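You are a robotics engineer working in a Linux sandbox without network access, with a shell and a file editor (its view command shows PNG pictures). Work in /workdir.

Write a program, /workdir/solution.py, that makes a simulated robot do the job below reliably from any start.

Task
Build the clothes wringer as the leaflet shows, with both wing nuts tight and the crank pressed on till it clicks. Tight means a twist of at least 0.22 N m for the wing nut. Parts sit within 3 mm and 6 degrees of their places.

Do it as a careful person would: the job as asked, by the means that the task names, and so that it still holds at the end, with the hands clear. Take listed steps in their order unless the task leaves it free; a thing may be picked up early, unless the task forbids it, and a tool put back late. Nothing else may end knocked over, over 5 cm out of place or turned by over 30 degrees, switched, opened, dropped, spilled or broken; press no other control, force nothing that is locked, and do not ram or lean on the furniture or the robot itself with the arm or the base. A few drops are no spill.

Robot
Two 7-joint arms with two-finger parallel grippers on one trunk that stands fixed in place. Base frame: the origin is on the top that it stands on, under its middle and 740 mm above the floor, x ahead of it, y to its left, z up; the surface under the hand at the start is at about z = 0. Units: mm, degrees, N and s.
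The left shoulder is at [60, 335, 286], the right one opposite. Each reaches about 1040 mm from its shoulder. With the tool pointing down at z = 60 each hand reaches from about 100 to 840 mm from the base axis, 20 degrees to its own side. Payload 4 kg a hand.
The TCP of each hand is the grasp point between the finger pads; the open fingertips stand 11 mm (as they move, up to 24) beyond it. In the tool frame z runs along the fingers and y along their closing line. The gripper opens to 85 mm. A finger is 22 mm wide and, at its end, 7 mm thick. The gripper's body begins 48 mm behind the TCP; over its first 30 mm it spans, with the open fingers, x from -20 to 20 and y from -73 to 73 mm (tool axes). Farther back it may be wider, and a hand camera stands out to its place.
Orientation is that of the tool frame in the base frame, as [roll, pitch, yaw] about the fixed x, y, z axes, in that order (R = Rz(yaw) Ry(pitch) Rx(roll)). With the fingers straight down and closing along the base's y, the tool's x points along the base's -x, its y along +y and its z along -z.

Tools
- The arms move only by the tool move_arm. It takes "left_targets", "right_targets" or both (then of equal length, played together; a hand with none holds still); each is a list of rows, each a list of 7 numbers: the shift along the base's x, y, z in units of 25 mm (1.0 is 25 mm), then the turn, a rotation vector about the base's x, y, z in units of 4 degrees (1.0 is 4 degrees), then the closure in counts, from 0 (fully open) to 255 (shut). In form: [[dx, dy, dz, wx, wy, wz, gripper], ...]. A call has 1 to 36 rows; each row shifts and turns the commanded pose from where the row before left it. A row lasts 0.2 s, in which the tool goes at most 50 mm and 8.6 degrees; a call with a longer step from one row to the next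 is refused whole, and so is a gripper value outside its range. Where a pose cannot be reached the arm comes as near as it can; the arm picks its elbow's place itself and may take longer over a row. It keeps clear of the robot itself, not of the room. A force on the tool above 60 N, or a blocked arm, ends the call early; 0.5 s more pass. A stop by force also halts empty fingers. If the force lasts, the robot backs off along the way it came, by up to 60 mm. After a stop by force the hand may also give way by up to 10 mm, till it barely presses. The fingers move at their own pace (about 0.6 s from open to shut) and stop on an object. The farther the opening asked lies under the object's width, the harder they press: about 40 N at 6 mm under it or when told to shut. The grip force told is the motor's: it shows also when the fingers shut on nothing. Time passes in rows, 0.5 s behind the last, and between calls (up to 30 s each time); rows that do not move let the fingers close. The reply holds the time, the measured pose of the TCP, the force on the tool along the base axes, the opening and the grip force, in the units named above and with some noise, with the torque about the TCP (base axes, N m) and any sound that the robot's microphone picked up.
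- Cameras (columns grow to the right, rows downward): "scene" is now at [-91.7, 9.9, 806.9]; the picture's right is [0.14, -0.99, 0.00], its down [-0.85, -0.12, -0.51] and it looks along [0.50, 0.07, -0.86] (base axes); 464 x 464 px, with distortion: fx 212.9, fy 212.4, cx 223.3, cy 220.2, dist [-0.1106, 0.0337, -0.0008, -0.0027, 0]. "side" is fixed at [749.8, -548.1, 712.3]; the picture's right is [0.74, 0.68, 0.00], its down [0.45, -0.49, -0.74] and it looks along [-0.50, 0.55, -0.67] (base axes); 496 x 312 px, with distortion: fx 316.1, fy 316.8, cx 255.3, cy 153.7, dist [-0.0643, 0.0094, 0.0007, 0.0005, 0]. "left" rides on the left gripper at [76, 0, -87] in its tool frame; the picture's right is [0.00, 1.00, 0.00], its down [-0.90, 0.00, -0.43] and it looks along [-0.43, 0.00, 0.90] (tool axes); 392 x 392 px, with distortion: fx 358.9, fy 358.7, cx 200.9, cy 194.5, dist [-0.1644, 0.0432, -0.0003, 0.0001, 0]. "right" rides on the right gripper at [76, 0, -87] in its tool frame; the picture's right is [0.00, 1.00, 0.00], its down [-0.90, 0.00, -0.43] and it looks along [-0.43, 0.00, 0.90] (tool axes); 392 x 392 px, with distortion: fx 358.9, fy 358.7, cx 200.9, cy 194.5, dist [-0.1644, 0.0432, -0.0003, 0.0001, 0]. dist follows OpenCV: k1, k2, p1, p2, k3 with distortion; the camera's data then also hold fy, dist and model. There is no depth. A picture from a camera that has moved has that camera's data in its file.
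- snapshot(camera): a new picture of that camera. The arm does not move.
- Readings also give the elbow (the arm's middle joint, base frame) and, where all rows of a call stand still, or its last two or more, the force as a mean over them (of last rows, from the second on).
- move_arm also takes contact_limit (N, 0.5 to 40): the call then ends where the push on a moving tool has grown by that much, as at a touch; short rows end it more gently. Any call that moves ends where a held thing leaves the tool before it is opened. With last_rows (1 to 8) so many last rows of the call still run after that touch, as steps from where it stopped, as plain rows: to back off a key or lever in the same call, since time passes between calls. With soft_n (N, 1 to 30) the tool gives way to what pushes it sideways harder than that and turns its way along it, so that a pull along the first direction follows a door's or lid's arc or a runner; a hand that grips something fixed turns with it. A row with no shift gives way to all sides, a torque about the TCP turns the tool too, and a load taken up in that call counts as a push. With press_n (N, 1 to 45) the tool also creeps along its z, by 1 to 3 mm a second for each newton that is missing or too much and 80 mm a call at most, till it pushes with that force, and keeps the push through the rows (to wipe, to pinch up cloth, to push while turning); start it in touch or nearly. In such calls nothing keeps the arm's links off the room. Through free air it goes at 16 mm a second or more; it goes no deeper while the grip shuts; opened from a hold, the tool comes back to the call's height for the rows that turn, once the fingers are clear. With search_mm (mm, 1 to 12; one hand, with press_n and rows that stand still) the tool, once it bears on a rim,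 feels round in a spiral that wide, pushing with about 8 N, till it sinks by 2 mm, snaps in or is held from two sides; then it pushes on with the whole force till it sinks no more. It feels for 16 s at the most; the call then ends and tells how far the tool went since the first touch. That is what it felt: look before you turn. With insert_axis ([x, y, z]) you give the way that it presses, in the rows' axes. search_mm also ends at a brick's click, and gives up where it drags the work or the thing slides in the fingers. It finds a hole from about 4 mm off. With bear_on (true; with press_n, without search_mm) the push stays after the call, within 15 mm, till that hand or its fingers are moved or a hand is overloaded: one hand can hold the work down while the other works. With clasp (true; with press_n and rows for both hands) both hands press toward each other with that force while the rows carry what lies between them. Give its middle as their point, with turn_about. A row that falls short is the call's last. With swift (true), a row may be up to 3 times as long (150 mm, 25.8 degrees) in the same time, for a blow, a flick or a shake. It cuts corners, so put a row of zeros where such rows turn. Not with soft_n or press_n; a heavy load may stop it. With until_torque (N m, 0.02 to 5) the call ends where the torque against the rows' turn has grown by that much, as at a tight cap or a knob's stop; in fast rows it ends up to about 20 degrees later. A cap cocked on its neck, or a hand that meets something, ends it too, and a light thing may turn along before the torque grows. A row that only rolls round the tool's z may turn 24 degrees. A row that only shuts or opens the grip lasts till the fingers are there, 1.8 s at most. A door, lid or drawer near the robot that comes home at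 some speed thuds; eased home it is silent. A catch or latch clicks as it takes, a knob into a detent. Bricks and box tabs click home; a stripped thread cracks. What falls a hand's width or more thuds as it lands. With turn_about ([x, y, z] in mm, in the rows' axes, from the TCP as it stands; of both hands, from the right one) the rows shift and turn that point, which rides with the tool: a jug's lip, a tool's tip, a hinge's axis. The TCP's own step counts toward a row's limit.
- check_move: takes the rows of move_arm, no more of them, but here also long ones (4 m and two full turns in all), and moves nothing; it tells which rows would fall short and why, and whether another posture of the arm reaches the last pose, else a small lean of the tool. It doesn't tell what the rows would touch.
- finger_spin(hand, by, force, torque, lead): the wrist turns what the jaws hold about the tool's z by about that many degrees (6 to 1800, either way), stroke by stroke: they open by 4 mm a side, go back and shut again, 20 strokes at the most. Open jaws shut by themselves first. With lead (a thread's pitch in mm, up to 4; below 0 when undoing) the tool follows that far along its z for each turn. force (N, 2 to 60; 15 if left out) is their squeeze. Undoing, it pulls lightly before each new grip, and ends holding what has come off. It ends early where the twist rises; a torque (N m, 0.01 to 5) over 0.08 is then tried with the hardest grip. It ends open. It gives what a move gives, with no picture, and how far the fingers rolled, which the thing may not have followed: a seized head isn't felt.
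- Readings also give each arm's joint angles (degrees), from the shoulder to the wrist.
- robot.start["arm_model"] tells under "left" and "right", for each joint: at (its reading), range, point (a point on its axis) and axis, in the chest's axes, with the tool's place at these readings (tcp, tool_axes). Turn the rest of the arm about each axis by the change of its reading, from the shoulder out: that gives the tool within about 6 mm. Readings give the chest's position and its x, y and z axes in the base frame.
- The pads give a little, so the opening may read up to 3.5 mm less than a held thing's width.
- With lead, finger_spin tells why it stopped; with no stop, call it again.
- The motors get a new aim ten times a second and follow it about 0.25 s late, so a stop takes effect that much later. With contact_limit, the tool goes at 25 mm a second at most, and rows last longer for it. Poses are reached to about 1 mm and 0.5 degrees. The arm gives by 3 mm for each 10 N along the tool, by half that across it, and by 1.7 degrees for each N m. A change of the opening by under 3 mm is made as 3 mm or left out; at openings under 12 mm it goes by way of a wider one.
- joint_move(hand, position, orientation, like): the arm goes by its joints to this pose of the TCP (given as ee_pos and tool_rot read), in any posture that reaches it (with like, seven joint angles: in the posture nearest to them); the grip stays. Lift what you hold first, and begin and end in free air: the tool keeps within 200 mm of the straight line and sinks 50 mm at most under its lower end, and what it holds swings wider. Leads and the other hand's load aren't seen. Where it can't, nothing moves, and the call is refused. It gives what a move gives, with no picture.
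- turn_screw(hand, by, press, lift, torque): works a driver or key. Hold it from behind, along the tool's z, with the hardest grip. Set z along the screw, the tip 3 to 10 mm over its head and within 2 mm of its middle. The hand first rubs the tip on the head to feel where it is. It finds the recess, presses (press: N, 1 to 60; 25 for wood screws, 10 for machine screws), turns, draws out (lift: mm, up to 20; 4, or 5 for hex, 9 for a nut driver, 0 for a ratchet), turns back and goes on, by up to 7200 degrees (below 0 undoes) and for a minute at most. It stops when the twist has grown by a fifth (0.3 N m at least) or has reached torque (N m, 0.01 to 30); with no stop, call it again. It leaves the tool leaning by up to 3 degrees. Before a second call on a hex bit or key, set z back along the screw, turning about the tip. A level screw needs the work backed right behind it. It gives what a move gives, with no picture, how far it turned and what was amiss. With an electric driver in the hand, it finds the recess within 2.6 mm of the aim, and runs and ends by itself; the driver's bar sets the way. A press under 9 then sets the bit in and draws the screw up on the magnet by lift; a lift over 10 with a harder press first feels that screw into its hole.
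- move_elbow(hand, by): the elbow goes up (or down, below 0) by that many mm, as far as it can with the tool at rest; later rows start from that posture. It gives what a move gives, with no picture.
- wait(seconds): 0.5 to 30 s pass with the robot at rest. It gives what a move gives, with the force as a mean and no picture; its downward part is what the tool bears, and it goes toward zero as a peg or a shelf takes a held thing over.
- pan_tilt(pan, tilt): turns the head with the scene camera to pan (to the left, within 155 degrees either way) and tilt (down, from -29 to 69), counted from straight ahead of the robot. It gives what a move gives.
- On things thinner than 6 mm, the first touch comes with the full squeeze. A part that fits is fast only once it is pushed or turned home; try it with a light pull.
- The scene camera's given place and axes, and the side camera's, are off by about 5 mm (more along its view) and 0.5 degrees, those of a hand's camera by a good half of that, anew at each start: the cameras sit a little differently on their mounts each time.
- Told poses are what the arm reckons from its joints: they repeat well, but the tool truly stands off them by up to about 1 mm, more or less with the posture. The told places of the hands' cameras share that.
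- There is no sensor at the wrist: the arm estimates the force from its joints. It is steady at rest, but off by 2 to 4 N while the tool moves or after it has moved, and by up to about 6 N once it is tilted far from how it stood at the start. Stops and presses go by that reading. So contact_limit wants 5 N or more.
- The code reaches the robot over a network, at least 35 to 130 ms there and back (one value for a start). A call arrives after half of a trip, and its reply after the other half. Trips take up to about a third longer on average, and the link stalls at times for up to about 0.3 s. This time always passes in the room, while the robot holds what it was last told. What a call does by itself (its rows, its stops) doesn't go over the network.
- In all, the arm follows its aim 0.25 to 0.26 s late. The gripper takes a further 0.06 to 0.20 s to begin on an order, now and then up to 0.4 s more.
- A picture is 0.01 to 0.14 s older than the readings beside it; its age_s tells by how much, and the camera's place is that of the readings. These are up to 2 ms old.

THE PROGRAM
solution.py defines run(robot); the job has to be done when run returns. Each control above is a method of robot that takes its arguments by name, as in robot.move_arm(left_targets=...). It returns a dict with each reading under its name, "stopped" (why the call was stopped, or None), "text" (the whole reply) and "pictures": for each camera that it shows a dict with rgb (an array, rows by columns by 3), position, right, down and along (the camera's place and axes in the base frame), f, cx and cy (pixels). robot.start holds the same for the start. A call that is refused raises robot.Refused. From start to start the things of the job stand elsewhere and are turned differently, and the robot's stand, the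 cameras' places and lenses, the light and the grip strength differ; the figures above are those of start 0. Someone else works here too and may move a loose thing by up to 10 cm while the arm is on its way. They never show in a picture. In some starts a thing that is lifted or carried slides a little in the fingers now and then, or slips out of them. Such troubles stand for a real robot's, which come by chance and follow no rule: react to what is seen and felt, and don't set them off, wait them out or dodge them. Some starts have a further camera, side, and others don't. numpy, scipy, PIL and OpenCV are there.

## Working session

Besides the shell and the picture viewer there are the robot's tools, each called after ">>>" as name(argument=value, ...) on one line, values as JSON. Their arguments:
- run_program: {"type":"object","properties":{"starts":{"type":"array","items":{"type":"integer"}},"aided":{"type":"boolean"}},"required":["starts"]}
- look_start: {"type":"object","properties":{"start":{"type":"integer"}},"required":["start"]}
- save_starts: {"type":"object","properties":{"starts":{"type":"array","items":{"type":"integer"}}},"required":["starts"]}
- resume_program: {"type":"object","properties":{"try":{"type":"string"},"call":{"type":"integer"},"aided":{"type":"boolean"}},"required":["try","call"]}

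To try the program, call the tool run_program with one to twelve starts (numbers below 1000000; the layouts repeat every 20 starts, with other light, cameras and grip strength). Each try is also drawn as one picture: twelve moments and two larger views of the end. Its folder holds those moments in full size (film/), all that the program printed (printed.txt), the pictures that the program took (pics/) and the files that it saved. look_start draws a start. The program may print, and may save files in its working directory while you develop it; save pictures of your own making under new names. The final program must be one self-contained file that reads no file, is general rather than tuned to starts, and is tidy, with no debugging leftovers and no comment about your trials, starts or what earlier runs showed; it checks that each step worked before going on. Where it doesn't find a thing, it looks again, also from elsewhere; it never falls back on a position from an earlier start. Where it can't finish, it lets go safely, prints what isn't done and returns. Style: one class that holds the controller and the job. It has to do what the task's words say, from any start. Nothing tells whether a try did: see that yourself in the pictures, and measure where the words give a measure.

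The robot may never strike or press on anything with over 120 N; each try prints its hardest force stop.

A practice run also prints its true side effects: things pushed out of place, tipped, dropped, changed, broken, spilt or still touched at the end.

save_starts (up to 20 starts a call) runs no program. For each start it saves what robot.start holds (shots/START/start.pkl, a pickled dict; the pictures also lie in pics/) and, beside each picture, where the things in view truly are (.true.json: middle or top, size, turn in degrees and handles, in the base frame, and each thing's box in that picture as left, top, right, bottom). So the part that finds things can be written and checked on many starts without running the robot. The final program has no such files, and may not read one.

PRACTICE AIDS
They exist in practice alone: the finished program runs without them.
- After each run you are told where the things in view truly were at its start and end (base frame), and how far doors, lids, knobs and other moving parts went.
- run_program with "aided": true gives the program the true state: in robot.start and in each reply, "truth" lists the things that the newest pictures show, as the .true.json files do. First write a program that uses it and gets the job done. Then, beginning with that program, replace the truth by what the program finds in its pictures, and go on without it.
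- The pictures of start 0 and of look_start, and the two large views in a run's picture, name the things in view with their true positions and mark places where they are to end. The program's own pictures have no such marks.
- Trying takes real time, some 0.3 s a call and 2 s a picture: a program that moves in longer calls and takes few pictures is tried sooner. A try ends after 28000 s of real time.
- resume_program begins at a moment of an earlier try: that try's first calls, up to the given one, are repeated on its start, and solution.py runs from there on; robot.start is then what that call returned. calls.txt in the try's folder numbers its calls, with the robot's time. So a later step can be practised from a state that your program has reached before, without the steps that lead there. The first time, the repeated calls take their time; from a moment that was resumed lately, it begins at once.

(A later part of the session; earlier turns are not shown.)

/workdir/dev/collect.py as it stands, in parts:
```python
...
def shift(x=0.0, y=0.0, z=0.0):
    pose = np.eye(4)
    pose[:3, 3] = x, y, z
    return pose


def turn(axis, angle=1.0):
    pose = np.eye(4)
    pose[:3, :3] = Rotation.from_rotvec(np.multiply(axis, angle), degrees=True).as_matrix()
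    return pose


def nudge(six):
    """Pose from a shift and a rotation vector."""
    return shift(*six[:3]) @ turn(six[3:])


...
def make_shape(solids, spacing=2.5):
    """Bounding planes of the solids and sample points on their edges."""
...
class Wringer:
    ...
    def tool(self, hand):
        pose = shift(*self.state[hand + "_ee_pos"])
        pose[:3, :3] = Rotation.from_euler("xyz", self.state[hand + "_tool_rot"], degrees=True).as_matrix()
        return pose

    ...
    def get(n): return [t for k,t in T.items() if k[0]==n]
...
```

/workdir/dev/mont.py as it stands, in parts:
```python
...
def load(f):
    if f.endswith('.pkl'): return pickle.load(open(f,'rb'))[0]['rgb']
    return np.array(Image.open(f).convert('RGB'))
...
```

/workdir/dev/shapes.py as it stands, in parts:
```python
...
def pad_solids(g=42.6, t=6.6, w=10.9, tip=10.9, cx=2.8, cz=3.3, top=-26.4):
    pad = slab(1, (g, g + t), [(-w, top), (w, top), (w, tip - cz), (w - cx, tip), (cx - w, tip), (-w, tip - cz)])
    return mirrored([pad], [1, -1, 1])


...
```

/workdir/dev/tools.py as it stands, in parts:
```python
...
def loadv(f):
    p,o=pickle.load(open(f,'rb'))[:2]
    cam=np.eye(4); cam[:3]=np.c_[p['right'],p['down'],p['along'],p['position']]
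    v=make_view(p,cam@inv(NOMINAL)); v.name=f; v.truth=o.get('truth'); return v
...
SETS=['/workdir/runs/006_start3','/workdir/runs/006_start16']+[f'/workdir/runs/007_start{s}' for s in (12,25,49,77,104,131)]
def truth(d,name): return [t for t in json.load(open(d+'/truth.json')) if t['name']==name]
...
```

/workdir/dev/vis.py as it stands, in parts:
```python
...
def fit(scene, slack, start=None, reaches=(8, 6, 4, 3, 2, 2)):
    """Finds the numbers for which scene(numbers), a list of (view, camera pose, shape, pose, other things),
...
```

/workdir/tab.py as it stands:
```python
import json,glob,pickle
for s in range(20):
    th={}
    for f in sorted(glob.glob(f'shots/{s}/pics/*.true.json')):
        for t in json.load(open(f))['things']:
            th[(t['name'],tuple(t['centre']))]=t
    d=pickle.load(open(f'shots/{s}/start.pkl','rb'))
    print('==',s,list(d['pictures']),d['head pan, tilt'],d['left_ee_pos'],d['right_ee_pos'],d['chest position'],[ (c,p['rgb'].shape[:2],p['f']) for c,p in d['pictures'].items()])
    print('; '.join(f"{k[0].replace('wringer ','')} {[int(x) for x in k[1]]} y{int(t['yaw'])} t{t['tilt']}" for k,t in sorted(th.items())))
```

View /workdir/start0/pics/000_side.png

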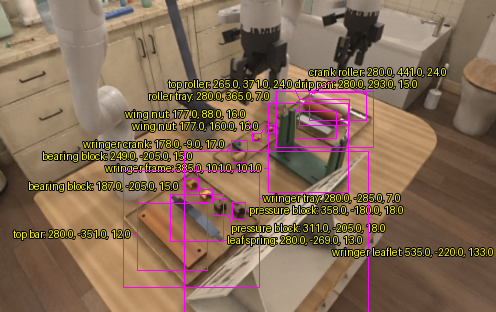

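```bash
cd /workdir; python3 tab.py | cut -c1-260; ls runs/007_start25 runs/004_start0; sed -n '/^def run/,$p' dev/collect.py; python3 - <<'E'
import json
for t in json.load(open('/workdir/runs/007_start25/truth.json')): print(t)
E
```

```text
== 0 ['scene', 'right', 'left', 'side'] [8.2, 59.5] [429.9, 162.9, 343.7] [361.1, -107.5, 360.1] [0.2, 0.1, 285.8] [('scene', (464, 464), 212.9), ('right', (392, 392), 358.9), ('left', (392, 392), 358.9), ('side', (312, 496), 316.1)]
bearing block [187, -205, 15] y-90 t0; bearing block [249, -205, 15] y-90 t0; crank roller [280, 441, 24] y-90 t90; drip pan [280, 293, 15] y0 t0; leaf spring [280, -269, 13] y0 t0; pressure block [311, -205, 18] y-90 t0; pressure block [358, -180, 18] y85 t0;
== 1 ['scene', 'right', 'left', 'side'] [9.5, 55.3] [456.0, 295.9, 325.0] [453.8, -73.3, 298.7] [-0.1, 0.1, 285.7] [('scene', (464, 464), 244.8), ('right', (392, 392), 358.9), ('left', (392, 392), 358.9), ('side', (312, 496), 370.5)]
bearing block [187, -155, 15] y-90 t0; bearing block [249, -155, 15] y-90 t0; crank roller [280, 491, 24] y-90 t90; drip pan [280, 343, 15] y0 t0; leaf spring [280, -219, 13] y0 t0; pressure block [311, -155, 18] y-90 t0; pressure block [373, -155, 18] y-90 t0
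== 2 ['scene', 'right', 'left', 'side'] [3.1, 61.3] [434.0, 151.3, 308.5] [430.2, -162.2, 283.8] [0.0, -0.0, 285.7] [('scene', (464, 464), 250.3), ('right', (392, 392), 358.9), ('left', (392, 392), 358.9), ('side', (312, 496), 367.0)]
bearing block [237, -205, 15] y-90 t0; bearing block [299, -205, 15] y-90 t0; crank roller [330, 441, 24] y-90 t90; crank tray [235, 58, 8] y-92 t0; drip pan [330, 293, 15] y0 t0; leaf spring [330, -269, 13] y0 t0; pressure block [361, -205, 18] y-90 t0; press
== 3 ['scene', 'right', 'left', 'side'] [3.2, 58.3] [407.9, 212.1, 354.9] [432.7, -156.5, 362.8] [-0.0, -0.1, 285.6] [('scene', (464, 464), 216.6), ('right', (392, 392), 358.9), ('left', (392, 392), 358.9), ('side', (312, 496), 403.2)]
bearing block [187, -205, 15] y-90 t0; bearing block [249, -205, 15] y-90 t0; crank roller [280, 441, 24] y-90 t90; drip pan [280, 293, 15] y0 t0; leaf spring [280, -269, 13] y0 t0; pressure block [317, -191, 18] y-95 t0; pressure block [373, -205, 18] y-90 t0
== 4 ['scene', 'right', 'left', 'side'] [-5.9, 61.5] [542.1, 29.1, 319.2] [484.0, -546.4, 310.6] [0.1, 0.1, 285.8] [('scene', (464, 464), 243.2), ('right', (392, 392), 358.9), ('left', (392, 392), 358.9), ('side', (312, 496), 379.2)]
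bearing block [187, -305, 15] y-90 t0; bearing block [249, -305, 15] y-90 t0; crank roller [280, 341, 24] y-90 t90; drip pan [280, 193, 15] y0 t0; leaf spring [280, -369, 13] y0 t0; pressure block [299, -320, 18] y2 t0; pressure block [352, -318, 18] y-114 t0;
== 5 ['scene', 'right', 'left', 'side'] [10.7, 63.5] [444.1, 312.0, 316.5] [455.8, -61.2, 362.6] [-0.1, 0.0, 285.9] [('scene', (464, 464), 265.3), ('right', (392, 392), 358.9), ('left', (392, 392), 358.9), ('side', (312, 496), 309.9)]
bearing block [187, -155, 15] y-90 t0; bearing block [249, -155, 15] y-90 t0; crank roller [280, 491, 24] y-90 t90; drip pan [280, 343, 15] y0 t0; leaf spring [280, -219, 13] y0 t0; pressure block [294, -150, 18] y51 t0; pressure block [346, -172, 18] y-55 t0;
== 6 ['scene', 'right', 'left', 'side'] [11.7, 67.1] [433.3, 154.2, 347.2] [497.6, -218.0, 303.5] [-0.1, 0.2, 285.8] [('scene', (464, 464), 211.2), ('right', (392, 392), 358.9), ('left', (392, 392), 358.9), ('side', (312, 496), 403.2)]
bearing block [187, -205, 15] y-90 t0; bearing block [249, -205, 15] y-90 t0; crank roller [280, 441, 24] y-90 t90; drip pan [280, 293, 15] y0 t0; leaf spring [280, -269, 13] y0 t0; pressure block [311, -205, 18] y-90 t0; pressure block [391, -182, 18] y16 t0;
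== 7 ['scene', 'right', 'left', 'side'] [-5.7, 49.4] [436.5, 145.3, 350.7] [477.8, -258.5, 338.3] [-0.0, -0.1, 285.7] [('scene', (464, 464), 209.2), ('right', (392, 392), 358.9), ('left', (392, 392), 358.9), ('side', (312, 496), 403.2)]
bearing block [237, -255, 15] y-90 t0; bearing block [299, -255, 15] y-90 t0; crank roller [330, 391, 24] y-90 t90; drip pan [330, 243, 15] y0 t0; leaf spring [330, -319, 13] y0 t0; pressure block [351, -234, 18] y29 t0; pressure block [446, -270, 18] y-142 t0
== 8 ['scene', 'right', 'left', 'side'] [-3.1, 68.8] [455.0, 66.5, 380.3] [464.6, -374.3, 272.8] [0.1, 0.1, 285.8] [('scene', (464, 464), 221.7), ('right', (392, 392), 358.9), ('left', (392, 392), 358.9), ('side', (312, 496), 403.2)]
bearing block [187, -255, 15] y-90 t0; bearing block [249, -255, 15] y-90 t0; crank roller [280, 391, 24] y-90 t90; drip pan [280, 243, 15] y0 t0; leaf spring [280, -319, 13] y0 t0; pressure block [311, -255, 18] y-90 t0; pressure block [394, -270, 18] y87 t0;
== 9 ['scene', 'right', 'left', 'side'] [-6.7, 62.3] [457.8, 37.7, 381.5] [478.2, -416.9, 331.9] [-0.1, -0.0, 285.8] [('scene', (464, 464), 225.8), ('right', (392, 392), 358.9), ('left', (392, 392), 358.9), ('side', (312, 496), 393.2)]
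bearing block [187, -305, 15] y-90 t0; bearing block [249, -305, 15] y-90 t0; crank roller [280, 341, 24] y-90 t90; drip pan [280, 193, 15] y0 t0; leaf spring [280, -369, 13] y0 t0; pressure block [320, -296, 18] y89 t0; pressure block [391, -325, 18] y-2 t0; 
== 10 ['scene', 'right', 'left', 'side'] [-9.7, 62.9] [459.7, -5.2, 381.3] [424.8, -339.0, 302.5] [-0.0, -0.1, 285.8] [('scene', (464, 464), 205.0), ('right', (392, 392), 358.9), ('left', (392, 392), 358.9), ('side', (312, 496), 403.2)]
bearing block [190, -311, 15] y-90 t0; bearing block [252, -311, 15] y-90 t0; crank roller [280, 341, 24] y-90 t90; drip pan [280, 193, 15] y0 t0; leaf spring [282, -376, 13] y0 t0; pressure block [314, -312, 18] y-90 t0; pressure block [390, -333, 18] y14 t0;
== 11 ['scene', 'right', 'left', 'side'] [-8.6, 61.8] [459.3, 20.6, 363.9] [377.1, -391.1, 330.4] [-0.0, -0.2, 285.7] [('scene', (464, 464), 215.7), ('right', (392, 392), 358.9), ('left', (392, 392), 358.9), ('side', (312, 496), 403.2)]
bearing block [187, -305, 15] y-90 t0; bearing block [249, -305, 15] y-90 t0; crank roller [280, 341, 24] y-90 t90; drip pan [280, 193, 15] y0 t0; leaf spring [280, -369, 13] y0 t0; pressure block [311, -305, 18] y-90 t0; pressure block [399, -318, 18] y98 t0;
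== 12 ['scene', 'right', 'left', 'side'] [2.0, 64.9] [397.3, 230.6, 287.5] [358.8, -111.1, 378.0] [-0.2, 0.0, 285.7] [('scene', (464, 464), 241.2), ('right', (392, 392), 358.9), ('left', (392, 392), 358.9), ('side', (312, 496), 304.3)]
bearing block [237, -205, 15] y-90 t0; bearing block [303, -186, 15] y-154 t0; crank roller [330, 441, 24] y-90 t90; crank tray [227, 60, 8] y-90 t0; drip pan [330, 293, 15] y0 t0; leaf spring [330, -269, 13] y0 t0; pressure block [361, -205, 18] y-90 t0; pres
== 13 ['scene', 'right', 'left', 'side'] [12.0, 63.5] [402.2, 222.0, 298.8] [441.9, -124.2, 297.0] [0.2, 0.1, 285.9] [('scene', (464, 464), 215.1), ('right', (392, 392), 358.9), ('left', (392, 392), 358.9), ('side', (312, 496), 367.7)]
bearing block [237, -155, 15] y-90 t0; bearing block [299, -155, 15] y-90 t0; crank roller [330, 491, 24] y-90 t90; crank tray [240, 97, 8] y-92 t0; drip pan [330, 343, 15] y0 t0; leaf spring [330, -219, 13] y0 t0; pressure block [361, -155, 18] y-90 t0; press
== 14 ['scene', 'right', 'left', 'side'] [0.5, 59.1] [445.9, 113.3, 286.7] [414.5, -199.2, 349.1] [-0.1, 0.0, 285.9] [('scene', (464, 464), 250.4), ('right', (392, 392), 358.9), ('left', (392, 392), 358.9), ('side', (312, 496), 369.4)]
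bearing block [237, -255, 15] y-90 t0; bearing block [299, -255, 15] y-90 t0; crank roller [330, 391, 24] y-90 t90; crank tray [227, 10, 8] y-90 t0; drip pan [330, 243, 15] y0 t0; leaf spring [330, -319, 13] y0 t0; pressure block [361, -255, 18] y-90 t0; press
== 15 ['scene', 'right', 'left', 'side'] [1.9, 65.4] [439.8, 134.2, 343.5] [368.4, -275.8, 358.7] [-0.1, 0.1, 285.8] [('scene', (464, 464), 274.5), ('right', (392, 392), 358.9), ('left', (392, 392), 358.9), ('side', (312, 496), 403.2)]
bearing block [237, -255, 15] y-90 t0; bearing block [299, -255, 15] y-90 t0; crank roller [330, 391, 24] y-90 t90; drip pan [330, 243, 15] y0 t0; leaf spring [330, -319, 13] y0 t0; pressure block [361, -255, 18] y-90 t0; pressure block [436, -261, 18] y-57 t0
== 16 ['scene', 'right', 'left', 'side'] [-6.9, 68.6] [542.8, 4.3, 324.4] [364.0, -281.6, 335.9] [-0.1, -0.0, 285.9] [('scene', (464, 464), 259.4), ('right', (392, 392), 358.9), ('left', (392, 392), 358.9), ('side', (312, 496), 335.3)]
bearing block [237, -305, 15] y-90 t0; bearing block [299, -305, 15] y-90 t0; crank roller [330, 341, 24] y-90 t90; crank tray [227, -40, 8] y-90 t0; drip pan [330, 193, 15] y0 t0; leaf spring [330, -369, 13] y0 t0; pressure block [361, -305, 18] y-90 t0; pres
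== 17 ['scene', 'right', 'left', 'side'] [-4.8, 60.1] [535.3, 94.2, 272.7] [353.8, -293.6, 340.1] [0.1, 0.2, 285.7] [('scene', (464, 464), 213.4), ('right', (392, 392), 358.9), ('left', (392, 392), 358.9), ('side', (312, 496), 307.2)]
bearing block [238, -304, 15] y-91 t0; bearing block [302, -323, 15] y23 t0; crank roller [330, 341, 24] y-90 t90; drip pan [330, 193, 15] y0 t0; leaf spring [331, -369, 13] y-1 t0; pressure block [362, -305, 18] y-91 t0; pressure block [406, -286, 18] y25 t0;
== 18 ['scene', 'right', 'left', 'side'] [2.9, 50.7] [369.1, 73.3, 327.5] [407.1, -214.2, 295.7] [0.0, -0.0, 285.9] [('scene', (464, 464), 235.7), ('right', (392, 392), 358.9), ('left', (392, 392), 358.9), ('side', (312, 496), 403.2)]
bearing block [237, -255, 15] y-90 t0; bearing block [299, -255, 15] y-90 t0; crank roller [330, 391, 24] y-90 t90; crank tray [227, 10, 8] y-90 t0; drip pan [330, 243, 15] y0 t0; leaf spring [330, -319, 13] y0 t0; pressure block [361, -255, 18] y-90 t0; press
== 19 ['scene', 'right', 'left', 'side'] [0.6, 50.8] [438.9, 135.7, 334.7] [459.1, -290.9, 325.3] [0.0, 0.0, 285.9] [('scene', (464, 464), 237.1), ('right', (392, 392), 358.9), ('left', (392, 392), 358.9), ('side', (312, 496), 329.6)]
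bearing block [237, -255, 15] y-90 t0; bearing block [295, -231, 15] y83 t0; crank roller [330, 391, 24] y-90 t90; drip pan [330, 243, 15] y0 t0; leaf spring [330, -319, 13] y0 t0; pressure block [361, -255, 18] y-90 t0; pressure block [423, -255, 18] y-90 t0;
runs/004_start0:
a0.pkl
a1.pkl
a2.pkl
a3.pkl
a4.pkl
a5.pkl
a6.pkl
a7.pkl
a8.pkl
a9.pkl
b0.pkl
b1.pkl
b2.pkl
b3.pkl
b4.pkl
c0.pkl
c1.pkl
c2.pkl
c3.pkl
c4.pkl
c5.pkl
c6.pkl
c7.pkl
c8.pkl
calls.txt
d0.pkl
d1.pkl
d2.pkl
d3.pkl
d4.pkl
d5.pkl
d6.pkl
d7.pkl
film
film.png
pics
printed.txt
solution.py

runs/007_start25:
calls.txt
film
film.png
left_c0.pkl
left_c1.pkl
left_c2.pkl
left_c3.pkl
left_crank-roller0.pkl
left_drip-pan0.pkl
left_s0.pkl
left_s1.pkl
left_top-roller0.pkl
left_wing-nut0.pkl
left_wing-nut1.pkl
log.txt
pics
printed.txt
right_bearing-block0.pkl
right_bearing-block1.pkl
right_c0.pkl
right_c1.pkl
right_c2.pkl
right_c3.pkl
right_leaf-spring0.pkl
right_pressure-block0.pkl
right_pressure-block1.pkl
right_s0.pkl
right_s1.pkl
right_top-bar0.pkl
right_wringer-crank0.pkl
solution.py
truth.json
def run(robot):
    w=Wringer(robot)
    T={}
    def note(tr):
        for t in tr: T[(t['name'],tuple(np.round(np.array(t['centre'])/1)))]=t
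    note(robot.start['truth'])
    def get(n): return [t for k,t in T.items() if k[0]==n]
    def eye(h,cam,yaw,tilt):
        t=tool_at([0,0,0],yaw)@turn(Y,tilt)
        return shift(*(np.array(cam)-(t@w.told[h])[:3,3]))@t
    park={h:tool_at([330,470*s,340],90*s) for h,s in SIDE.items()}
    for h in SIDE: w.move(h,shift(0,0,340-w.aim[h][2,3])@w.aim[h]); w.move(h,park[h])
    for h,s in SIDE.items():
        for i,y in enumerate([400,120]):
            w.move(h,eye(h,[330,y*s,440],90*s,25)); note(w.snap(h,f'{h}_s{i}')['truth'])
        c=np.array(get('wringer frame')[0]['centre'],float)
        for i,yaw in enumerate([0,90,180,270]):
            yaw=yaw*s; d=turn(Z,yaw)[:3,0]
            w.move(h,tool_at(np.r_[c[:2]-d[:2]*45,300],yaw)); w.snap(h,f'{h}_c{i}')
        for n in (['drip pan','crank roller','top roller','wing nut'] if h=='left' else ['wringer crank','bearing block','pressure block','leaf spring','top bar']):
            for j,t in enumerate(get(n)):
                c=np.array(t['centre'],float); big=max(t['size'])>100
                yaw=180*s if big else 90*s
                if not big and c[0]>380: yaw=-45
                up=lambda z:shift(0,0,z-w.aim[h][2,3])@w.aim[h]
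                if norm(w.aim[h][:2,3]-c[:2])>100 or not big: w.move(h,up(260)); w.move(h,tool_at([c[0],c[1],260],yaw))
                w.move(h,eye(h,[c[0]+20,c[1],300],yaw,15) if big else tool_at([c[0],c[1],125],yaw))
                w.snap(h,f"{h}_{n.replace(' ','-')}{j}")
        w.move(h,shift(0,0,300-w.aim[h][2,3])@w.aim[h]); w.move(h,park[h])
    import json; json.dump(list(T.values()),open('truth.json','w'))

def log(*a):
    with open('log.txt','a') as f: print(*a,file=f)
{'name': 'wringer frame', 'centre': [349.0, 118.0, 101.0], 'size': [244.0, 110.0, 202.0], 'yaw': -92.0, 'tilt': 0, 'foot_top_z': [0.0, 202.0]}
{'name': 'drip pan', 'centre': [280.0, 343.0, 15.0], 'size': [150.0, 58.0, 22.0], 'yaw': 0.0, 'tilt': 0, 'foot_top_z': [4.0, 26.0]}
{'name': 'bearing block', 'centre': [187.0, -155.0, 15.0], 'size': [26.0, 26.0, 22.0], 'yaw': -90.0, 'tilt': 0, 'foot_top_z': [4.0, 26.0]}
{'name': 'pressure block', 'centre': [294.0, -150.0, 18.0], 'size': [26.0, 26.0, 28.0], 'yaw': 51.0, 'tilt': 0, 'foot_top_z': [4.0, 32.0]}
{'name': 'bearing block', 'centre': [249.0, -155.0, 15.0], 'size': [26.0, 26.0, 22.0], 'yaw': -90.0, 'tilt': 0, 'foot_top_z': [4.0, 26.0]}
{'name': 'pressure block', 'centre': [346.0, -172.0, 18.0], 'size': [26.0, 26.0, 28.0], 'yaw': -55.0, 'tilt': 0, 'foot_top_z': [4.0, 32.0]}
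{'name': 'crank roller', 'centre': [280.0, 491.0, 24.0], 'size': [40.0, 40.0, 256.0], 'yaw': -90.0, 'tilt': 90, 'foot_top_z': [3.0, 45.0]}
{'name': 'top roller', 'centre': [265.0, 421.0, 24.0], 'size': [40.0, 40.0, 220.0], 'yaw': -90.0, 'tilt': 90, 'foot_top_z': [3.0, 45.0]}
{'name': 'leaf spring', 'centre': [280.0, -219.0, 13.0], 'size': [212.0, 26.0, 17.0], 'yaw': 0.0, 'tilt': 0, 'foot_top_z': [4.0, 21.0]}
{'name': 'top bar', 'centre': [280.0, -301.0, 12.0], 'size': [220.0, 58.0, 16.0], 'yaw': 0.0, 'tilt': 0, 'foot_top_z': [4.0, 20.0]}
{'name': 'wing nut', 'centre': [186.0, 200.0, 16.0], 'size': [40.0, 18.0, 23.0], 'yaw': 2.0, 'tilt': 0, 'foot_top_z': [4.0, 27.0]}
{'name': 'wing nut', 'centre': [200.0, 141.0, 13.0], 'size': [40.0, 18.0, 23.0], 'yaw': -74.0, 'tilt': 90, 'foot_top_z': [4.0, 22.0]}
{'name': 'wringer crank', 'centre': [193.0, 31.0, 17.0], 'size': [72.0, 24.0, 70.0], 'yaw': 2.0, 'tilt': 85, 'foot_top_z': [-2.0, 35.0]}
{'name': 'wringer leaflet', 'centre': [545.0, -155.0, 133.0], 'size': [420.0, 193.0, 265.0], 'yaw': -90.0, 'tilt': 0, 'foot_top_z': [0.0, 265.0]}
{'name': 'wringer tray', 'centre': [280.0, -235.0, 7.0], 'size': [250.0, 280.0, 14.0], 'yaw': -90.0, 'tilt': 0, 'foot_top_z': [0.0, 14.0]}
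{'name': 'crank tray', 'centre': [190.0, 100.0, 8.0], 'size': [270.0, 100.0, 16.0], 'yaw': -88.0, 'tilt': 0, 'foot_top_z': [0.0, 16.0]}
{'name': 'roller tray', 'centre': [280.0, 415.0, 7.0], 'size': [250.0, 280.0, 14.0], 'yaw': -90.0, 'tilt': 0, 'foot_top_z': [0.0, 14.0]}
```

```bash
cd /workdir; cat dev/mont.py; python3 - <<'E'
exec(open('/workdir/dev/tools.py').read())
ims=[]
for D in SETS[:8:2]:
    row=[loadv(f'{D}/{h}_{n}.pkl').rgb.astype(np.uint8) for h,n in (('left','s0'),('left','s1'),('right','s1'),('right','s0'))]
    ims.append(np.hstack(row))
cv2.imwrite('/tmp/a.png',np.vstack(ims)[...,::-1])
E
```

```text
import sys,pickle,numpy as np,cv2,json
from PIL import Image
def load(f):
    if f.endswith('.pkl'): return pickle.load(open(f,'rb'))[0]['rgb']
    return np.array(Image.open(f).convert('RGB'))
def mont(fs,cols,scale=1,rot=False,out='/tmp/m.png',label=True):
    ims=[]
    for f in fs:
        im=load(f) if isinstance(f,str) else f
        if rot: im=im[::-1,::-1]
        im=cv2.resize(im,None,fx=scale,fy=scale,interpolation=cv2.INTER_CUBIC if scale>=1 else cv2.INTER_AREA)
        if label and isinstance(f,str): cv2.putText(im,f.split('/')[-1][:-4],(3,14),0,0.5,(255,255,0),1)
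        ims.append(im)
    h=max(i.shape[0] for i in ims); w=max(i.shape[1] for i in ims)
    rows=(len(ims)+cols-1)//cols
    W=np.zeros((rows*h,cols*w,3),np.uint8)
    for k,im in enumerate(ims): W[(k//cols)*h:(k//cols)*h+im.shape[0],(k%cols)*w:(k%cols)*w+im.shape[1]]=im
    Image.fromarray(W).save(out)
if __name__=='__main__':
    a=sys.argv
    mont(a[5:],int(a[2]),float(a[3]),a[4]=='r',a[1])
```

View /tmp/a.png

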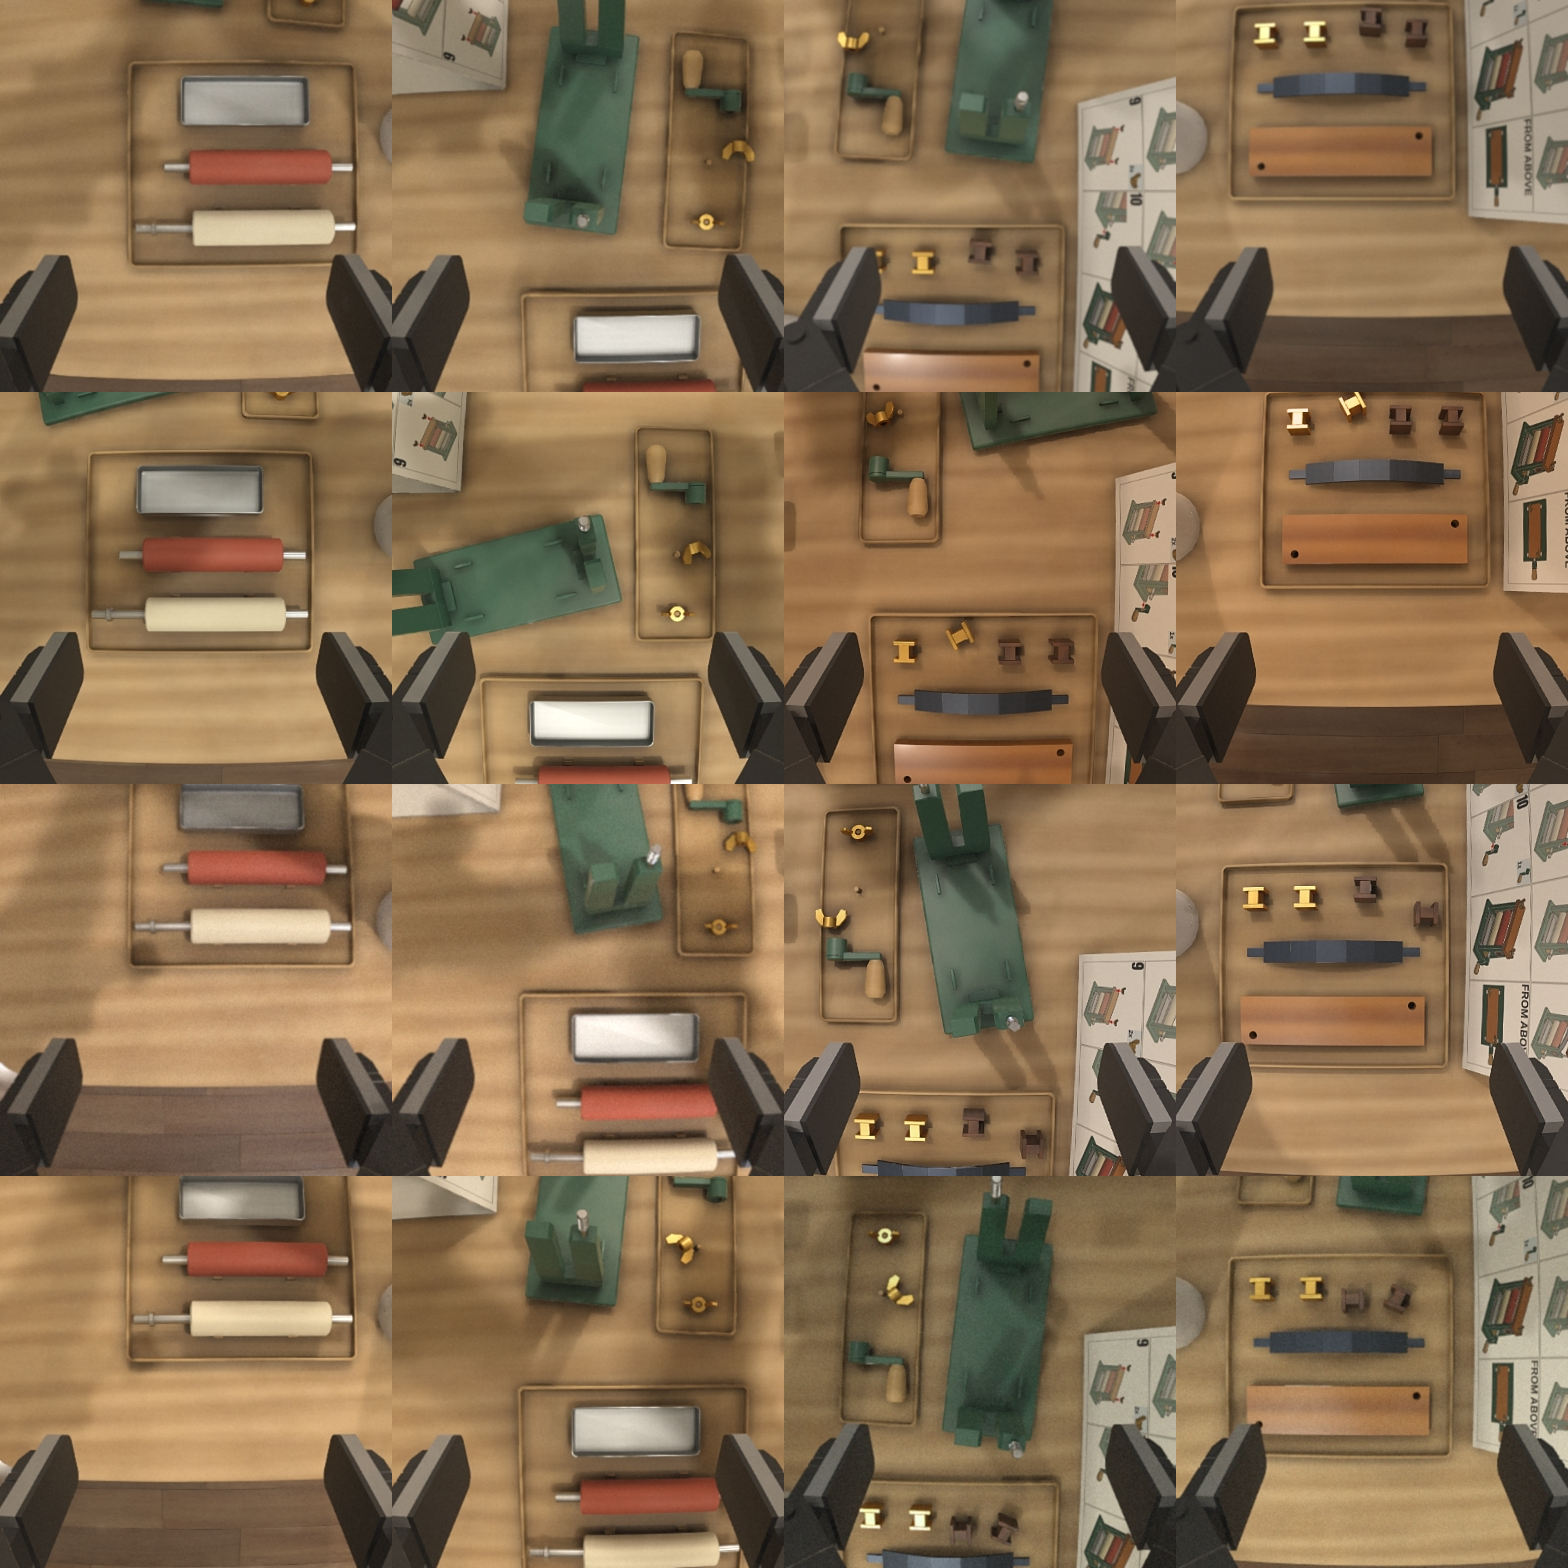

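```bash
cd /workdir; ls runs/005_start2 | tr '\n' ' '; python3 - <<'E'
exec(open('/workdir/dev/tools.py').read())
import glob
fs=sorted(glob.glob('/workdir/runs/005_start2/g*.pkl'))
vs=[]
for f in fs:
    v=loadv(f); o=pickle.load(open(f,'rb'))[1]; h=o.get('hand','right'); v.opening=o[h+'_opening']; vs.append(v)
def adv(w): return np.sqrt(57.15**2-(w/2-5.2)**2)-43.3
sh=[make_shape(pad_solids(g=v.opening/2,tip=10.9+adv(v.opening),top=-26.4+adv(v.opening))) for v in vs]
x=fit(lambda n:[(v,v.tool@v.told@nudge(n),s,v.tool,()) for v,s in zip(vs,sh)],[2,2,3.5,.2,.2,.2],reaches=(16,12,8,6,4,3,2,2))
print(x)
one=make_shape(pad_solids(g=0)[:1])
for v in vs:
    cam=v.tool@v.told@nudge(x)
    y=fit(lambda n:[(v,cam,one,v.tool@turn(Z,a)@shift(0,v.opening/2+n[0],adv(v.opening)+n[1]),()) for a in (0,180)],[2,2],reaches=(4,3,2,2))
    print(v.name[-8:],v.opening,adv(v.opening).round(1),y)
import json
for s in range(20):
    T={}
    for f in glob.glob(f'/workdir/shots/{s}/pics/*.true.json'):
        j=json.load(open(f)); j=j if isinstance(j,list) else j.get('things',j)
        for t in j: T[t['name']]=t
    f=T['wringer frame']; l=T.get('wringer leaflet')
    print(s,f['centre'][:2],f['yaw'],l and (l['centre'][:2],l['yaw']),T['wringer crank']['centre'],T['wringer crank']['yaw'],T['wringer crank']['tilt'])
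E
```

```text
calls.txt film film.png g000.pkl g025.pkl g050.pkl g075.pkl g100.pkl g125.pkl g150.pkl g175.pkl g200.pkl g215.pkl g230.pkl g255.pkl pics printed.txt s0.pkl s1.pkl s2.pkl solution.py Traceback (most recent call last):
  File "<stdin>", line 6, in <module>
KeyError: 'right_opening'
```

```bash
cd /workdir; python3 - <<'E'
exec(open('/workdir/dev/tools.py').read())
import glob
fs=sorted(glob.glob('/workdir/runs/005_start2/g*.pkl'))
print(open('/workdir/runs/005_start2/solution.py').read()[-900:])
vs=[]
for f in fs:
    v=loadv(f); v.opening=85.2*(1-int(f[-7:-4])/255); vs.append(v)
def adv(w): return np.sqrt(57.15**2-(w/2-5.2)**2)-43.3
sh=[make_shape(pad_solids(g=v.opening/2,tip=10.9+adv(v.opening),top=-26.4+adv(v.opening))) for v in vs]
x=fit(lambda n:[(v,v.tool@v.told@nudge(n),s,v.tool,()) for v,s in zip(vs,sh)],[2,2,3.5,.2,.2,.2],reaches=(16,12,8,6,4,3,2,2))
print(x)
one=make_shape(pad_solids(g=0)[:1])
for v in vs:
    cam=v.tool@v.told@nudge(x)
    y=fit(lambda n:[(v,cam,one,v.tool@turn(Z,a)@shift(0,v.opening/2+n[0],adv(v.opening)+n[1]),()) for a in (0,180)],[2,2],reaches=(4,3,2,2))
    print(v.name[-8:],round(v.opening,1),adv(v.opening).round(1),y)
import json
for s in range(20):
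    T={}
    for f in glob.glob(f'/workdir/shots/{s}/pics/*.true.json'):
        j=json.load(open(f)); j=j if isinstance(j,list) else j.get('things',j)
        for t in j: T[t['name']]=t
    f=T['wringer frame']; l=T.get('wringer leaflet')
    print(s,f['centre'][:2],f['yaw'],l and (l['centre'][:2],l['yaw']),T['wringer crank']['centre'],T['wringer crank']['yaw'],T['wringer crank']['tilt'])
E
```

```text
targets=[[0,0,0,0,0,0,g]]); print(g,o['right_opening'],o['right_grip_force'],o['time'])
        x.snap(h,f'g{g:03d}')
    o=robot.check_move(right_targets=[[0,0,0,0,0,30,0]]); print(o)
    o=robot.check_move(right_targets=[[0,0,-4,0,0,-30,0],[1,0,0,0,0,0,0]]); print(o)
    o=robot.check_move(right_targets=[[0,18,0,0,0,0,0],[-3,0,0,0,0,0,0]]); print(o)
    o=robot.check_move(right_targets=[[-12,2,0,0,0,0,0]]); print(o)
    try:
        o=robot.joint_move(hand='right',position=[300,-200,300],orientation=[180,0,0]); print(o['text'])
    except robot.Refused as e: print('refused',e)
    x.last=o
    x.go('left',[380,150,330],down(0))
    x.go('right',[380,-150,150],down(-180),g=0)
    robot.pan_tilt(pan=-15,tilt=50); x.snap('scene','s0'); x.snap('side','s1')
    p,R=x.campose([380,-150,230],[0,-1,-0.3],330,[1,0,0]); x.go('left',[380,150,330],down(-45)); x.go('left',p,R); x.snap('left','s2')

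[-1.8  -0.09 -2.59 -0.04  0.03  0.1 ]
g000.pkl 85.2 -0.1 [-0.06  0.3 ]
g025.pkl 76.8 3.2 [0.14 0.06]
g050.pkl 68.5 5.9 [-0.15  0.23]
g075.pkl 60.1 8.2 [0.03 0.02]
g100.pkl 51.8 10.0 [ 0.24 -0.04]
g125.pkl 43.4 11.4 [-0.06 -0.01]
g150.pkl 35.1 12.5 [ 0.14 -0.08]
g175.pkl 26.7 13.3 [-0.16 -0.05]
g200.pkl 18.4 13.7 [ 0.02 -0.14]
g215.pkl 13.4 13.8 [ 0.03 -0.17]
g230.pkl 8.4 13.8 [ 0.25 -0.2 ]
g255.pkl 0.0 13.6 [-0.81 -0.34]
0 [385.0, 101.0] -4.0 ([535.0, -220.0], -90.0) [178.0, -9.0, 17.0] 0.0 85
1 [327.0, 132.0] 101.0 ([538.0, -166.0], -91.0) [178.0, 41.0, 17.0] 0.0 85
2 [393.0, 77.0] -78.0 ([590.0, -223.0], -91.0) [234.0, -11.0, 17.0] -2.0 85
3 [343.0, 42.0] -97.0 ([535.0, -220.0], -90.0) [188.0, -14.0, 17.0] -4.0 85
4 [343.0, -82.0] -96.0 ([545.0, -289.0], -90.0) [197.0, -125.0, 17.0] -3.0 85
5 [349.0, 118.0] -92.0 ([545.0, -155.0], -90.0) [193.0, 31.0, 17.0] 2.0 85
6 [327.0, 52.0] -85.0 ([538.0, -219.0], -92.0) [178.0, -9.0, 17.0] 0.0 85
7 [371.0, 28.0] -85.0 ([585.0, -270.0], -90.0) [228.0, -59.0, 17.0] 0.0 85
8 [331.0, -4.0] -82.0 ([537.0, -287.0], -91.0) [178.0, -59.0, 17.0] 0.0 85
9 [319.0, -60.0] -80.0 ([541.0, -304.0], -91.0) [178.0, -109.0, 17.0] 0.0 85
10 [324.0, -6.0] -89.0 ([535.0, -320.0], -90.0) [185.0, -122.0, 17.0] 1.0 85
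11 [336.0, -50.0] -90.0 ([538.0, -347.0], -90.0) [178.0, -109.0, 17.0] 0.0 85
12 [424.0, 120.0] -167.0 ([589.0, -205.0], -91.0) [228.0, -9.0, 17.0] 0.0 85
13 [397.0, 105.0] -100.0 ([586.0, -172.0], -89.0) [238.0, 28.0, 17.0] -3.0 85
14 [396.0, 21.0] -94.0 ([592.0, -283.0], -92.0) [228.0, -59.0, 17.0] 0.0 85
15 [389.0, 1.0] 95.0 ([588.0, -284.0], -90.0) [241.0, -62.0, 17.0] 0.0 85
16 [361.0, -64.0] -94.0 ([585.0, -320.0], -90.0) [228.0, -109.0, 17.0] 0.0 85
17 [368.0, -40.0] -85.0 ([590.0, -307.0], -90.0) [228.0, -109.0, 17.0] 0.0 85
18 [378.0, 22.0] -87.0 ([585.0, -270.0], -90.0) [228.0, -59.0, 17.0] 0.0 85
19 [388.0, -16.0] -102.0 ([585.0, -270.0], -90.0) [228.0, -59.0, 17.0] 0.0 85
```

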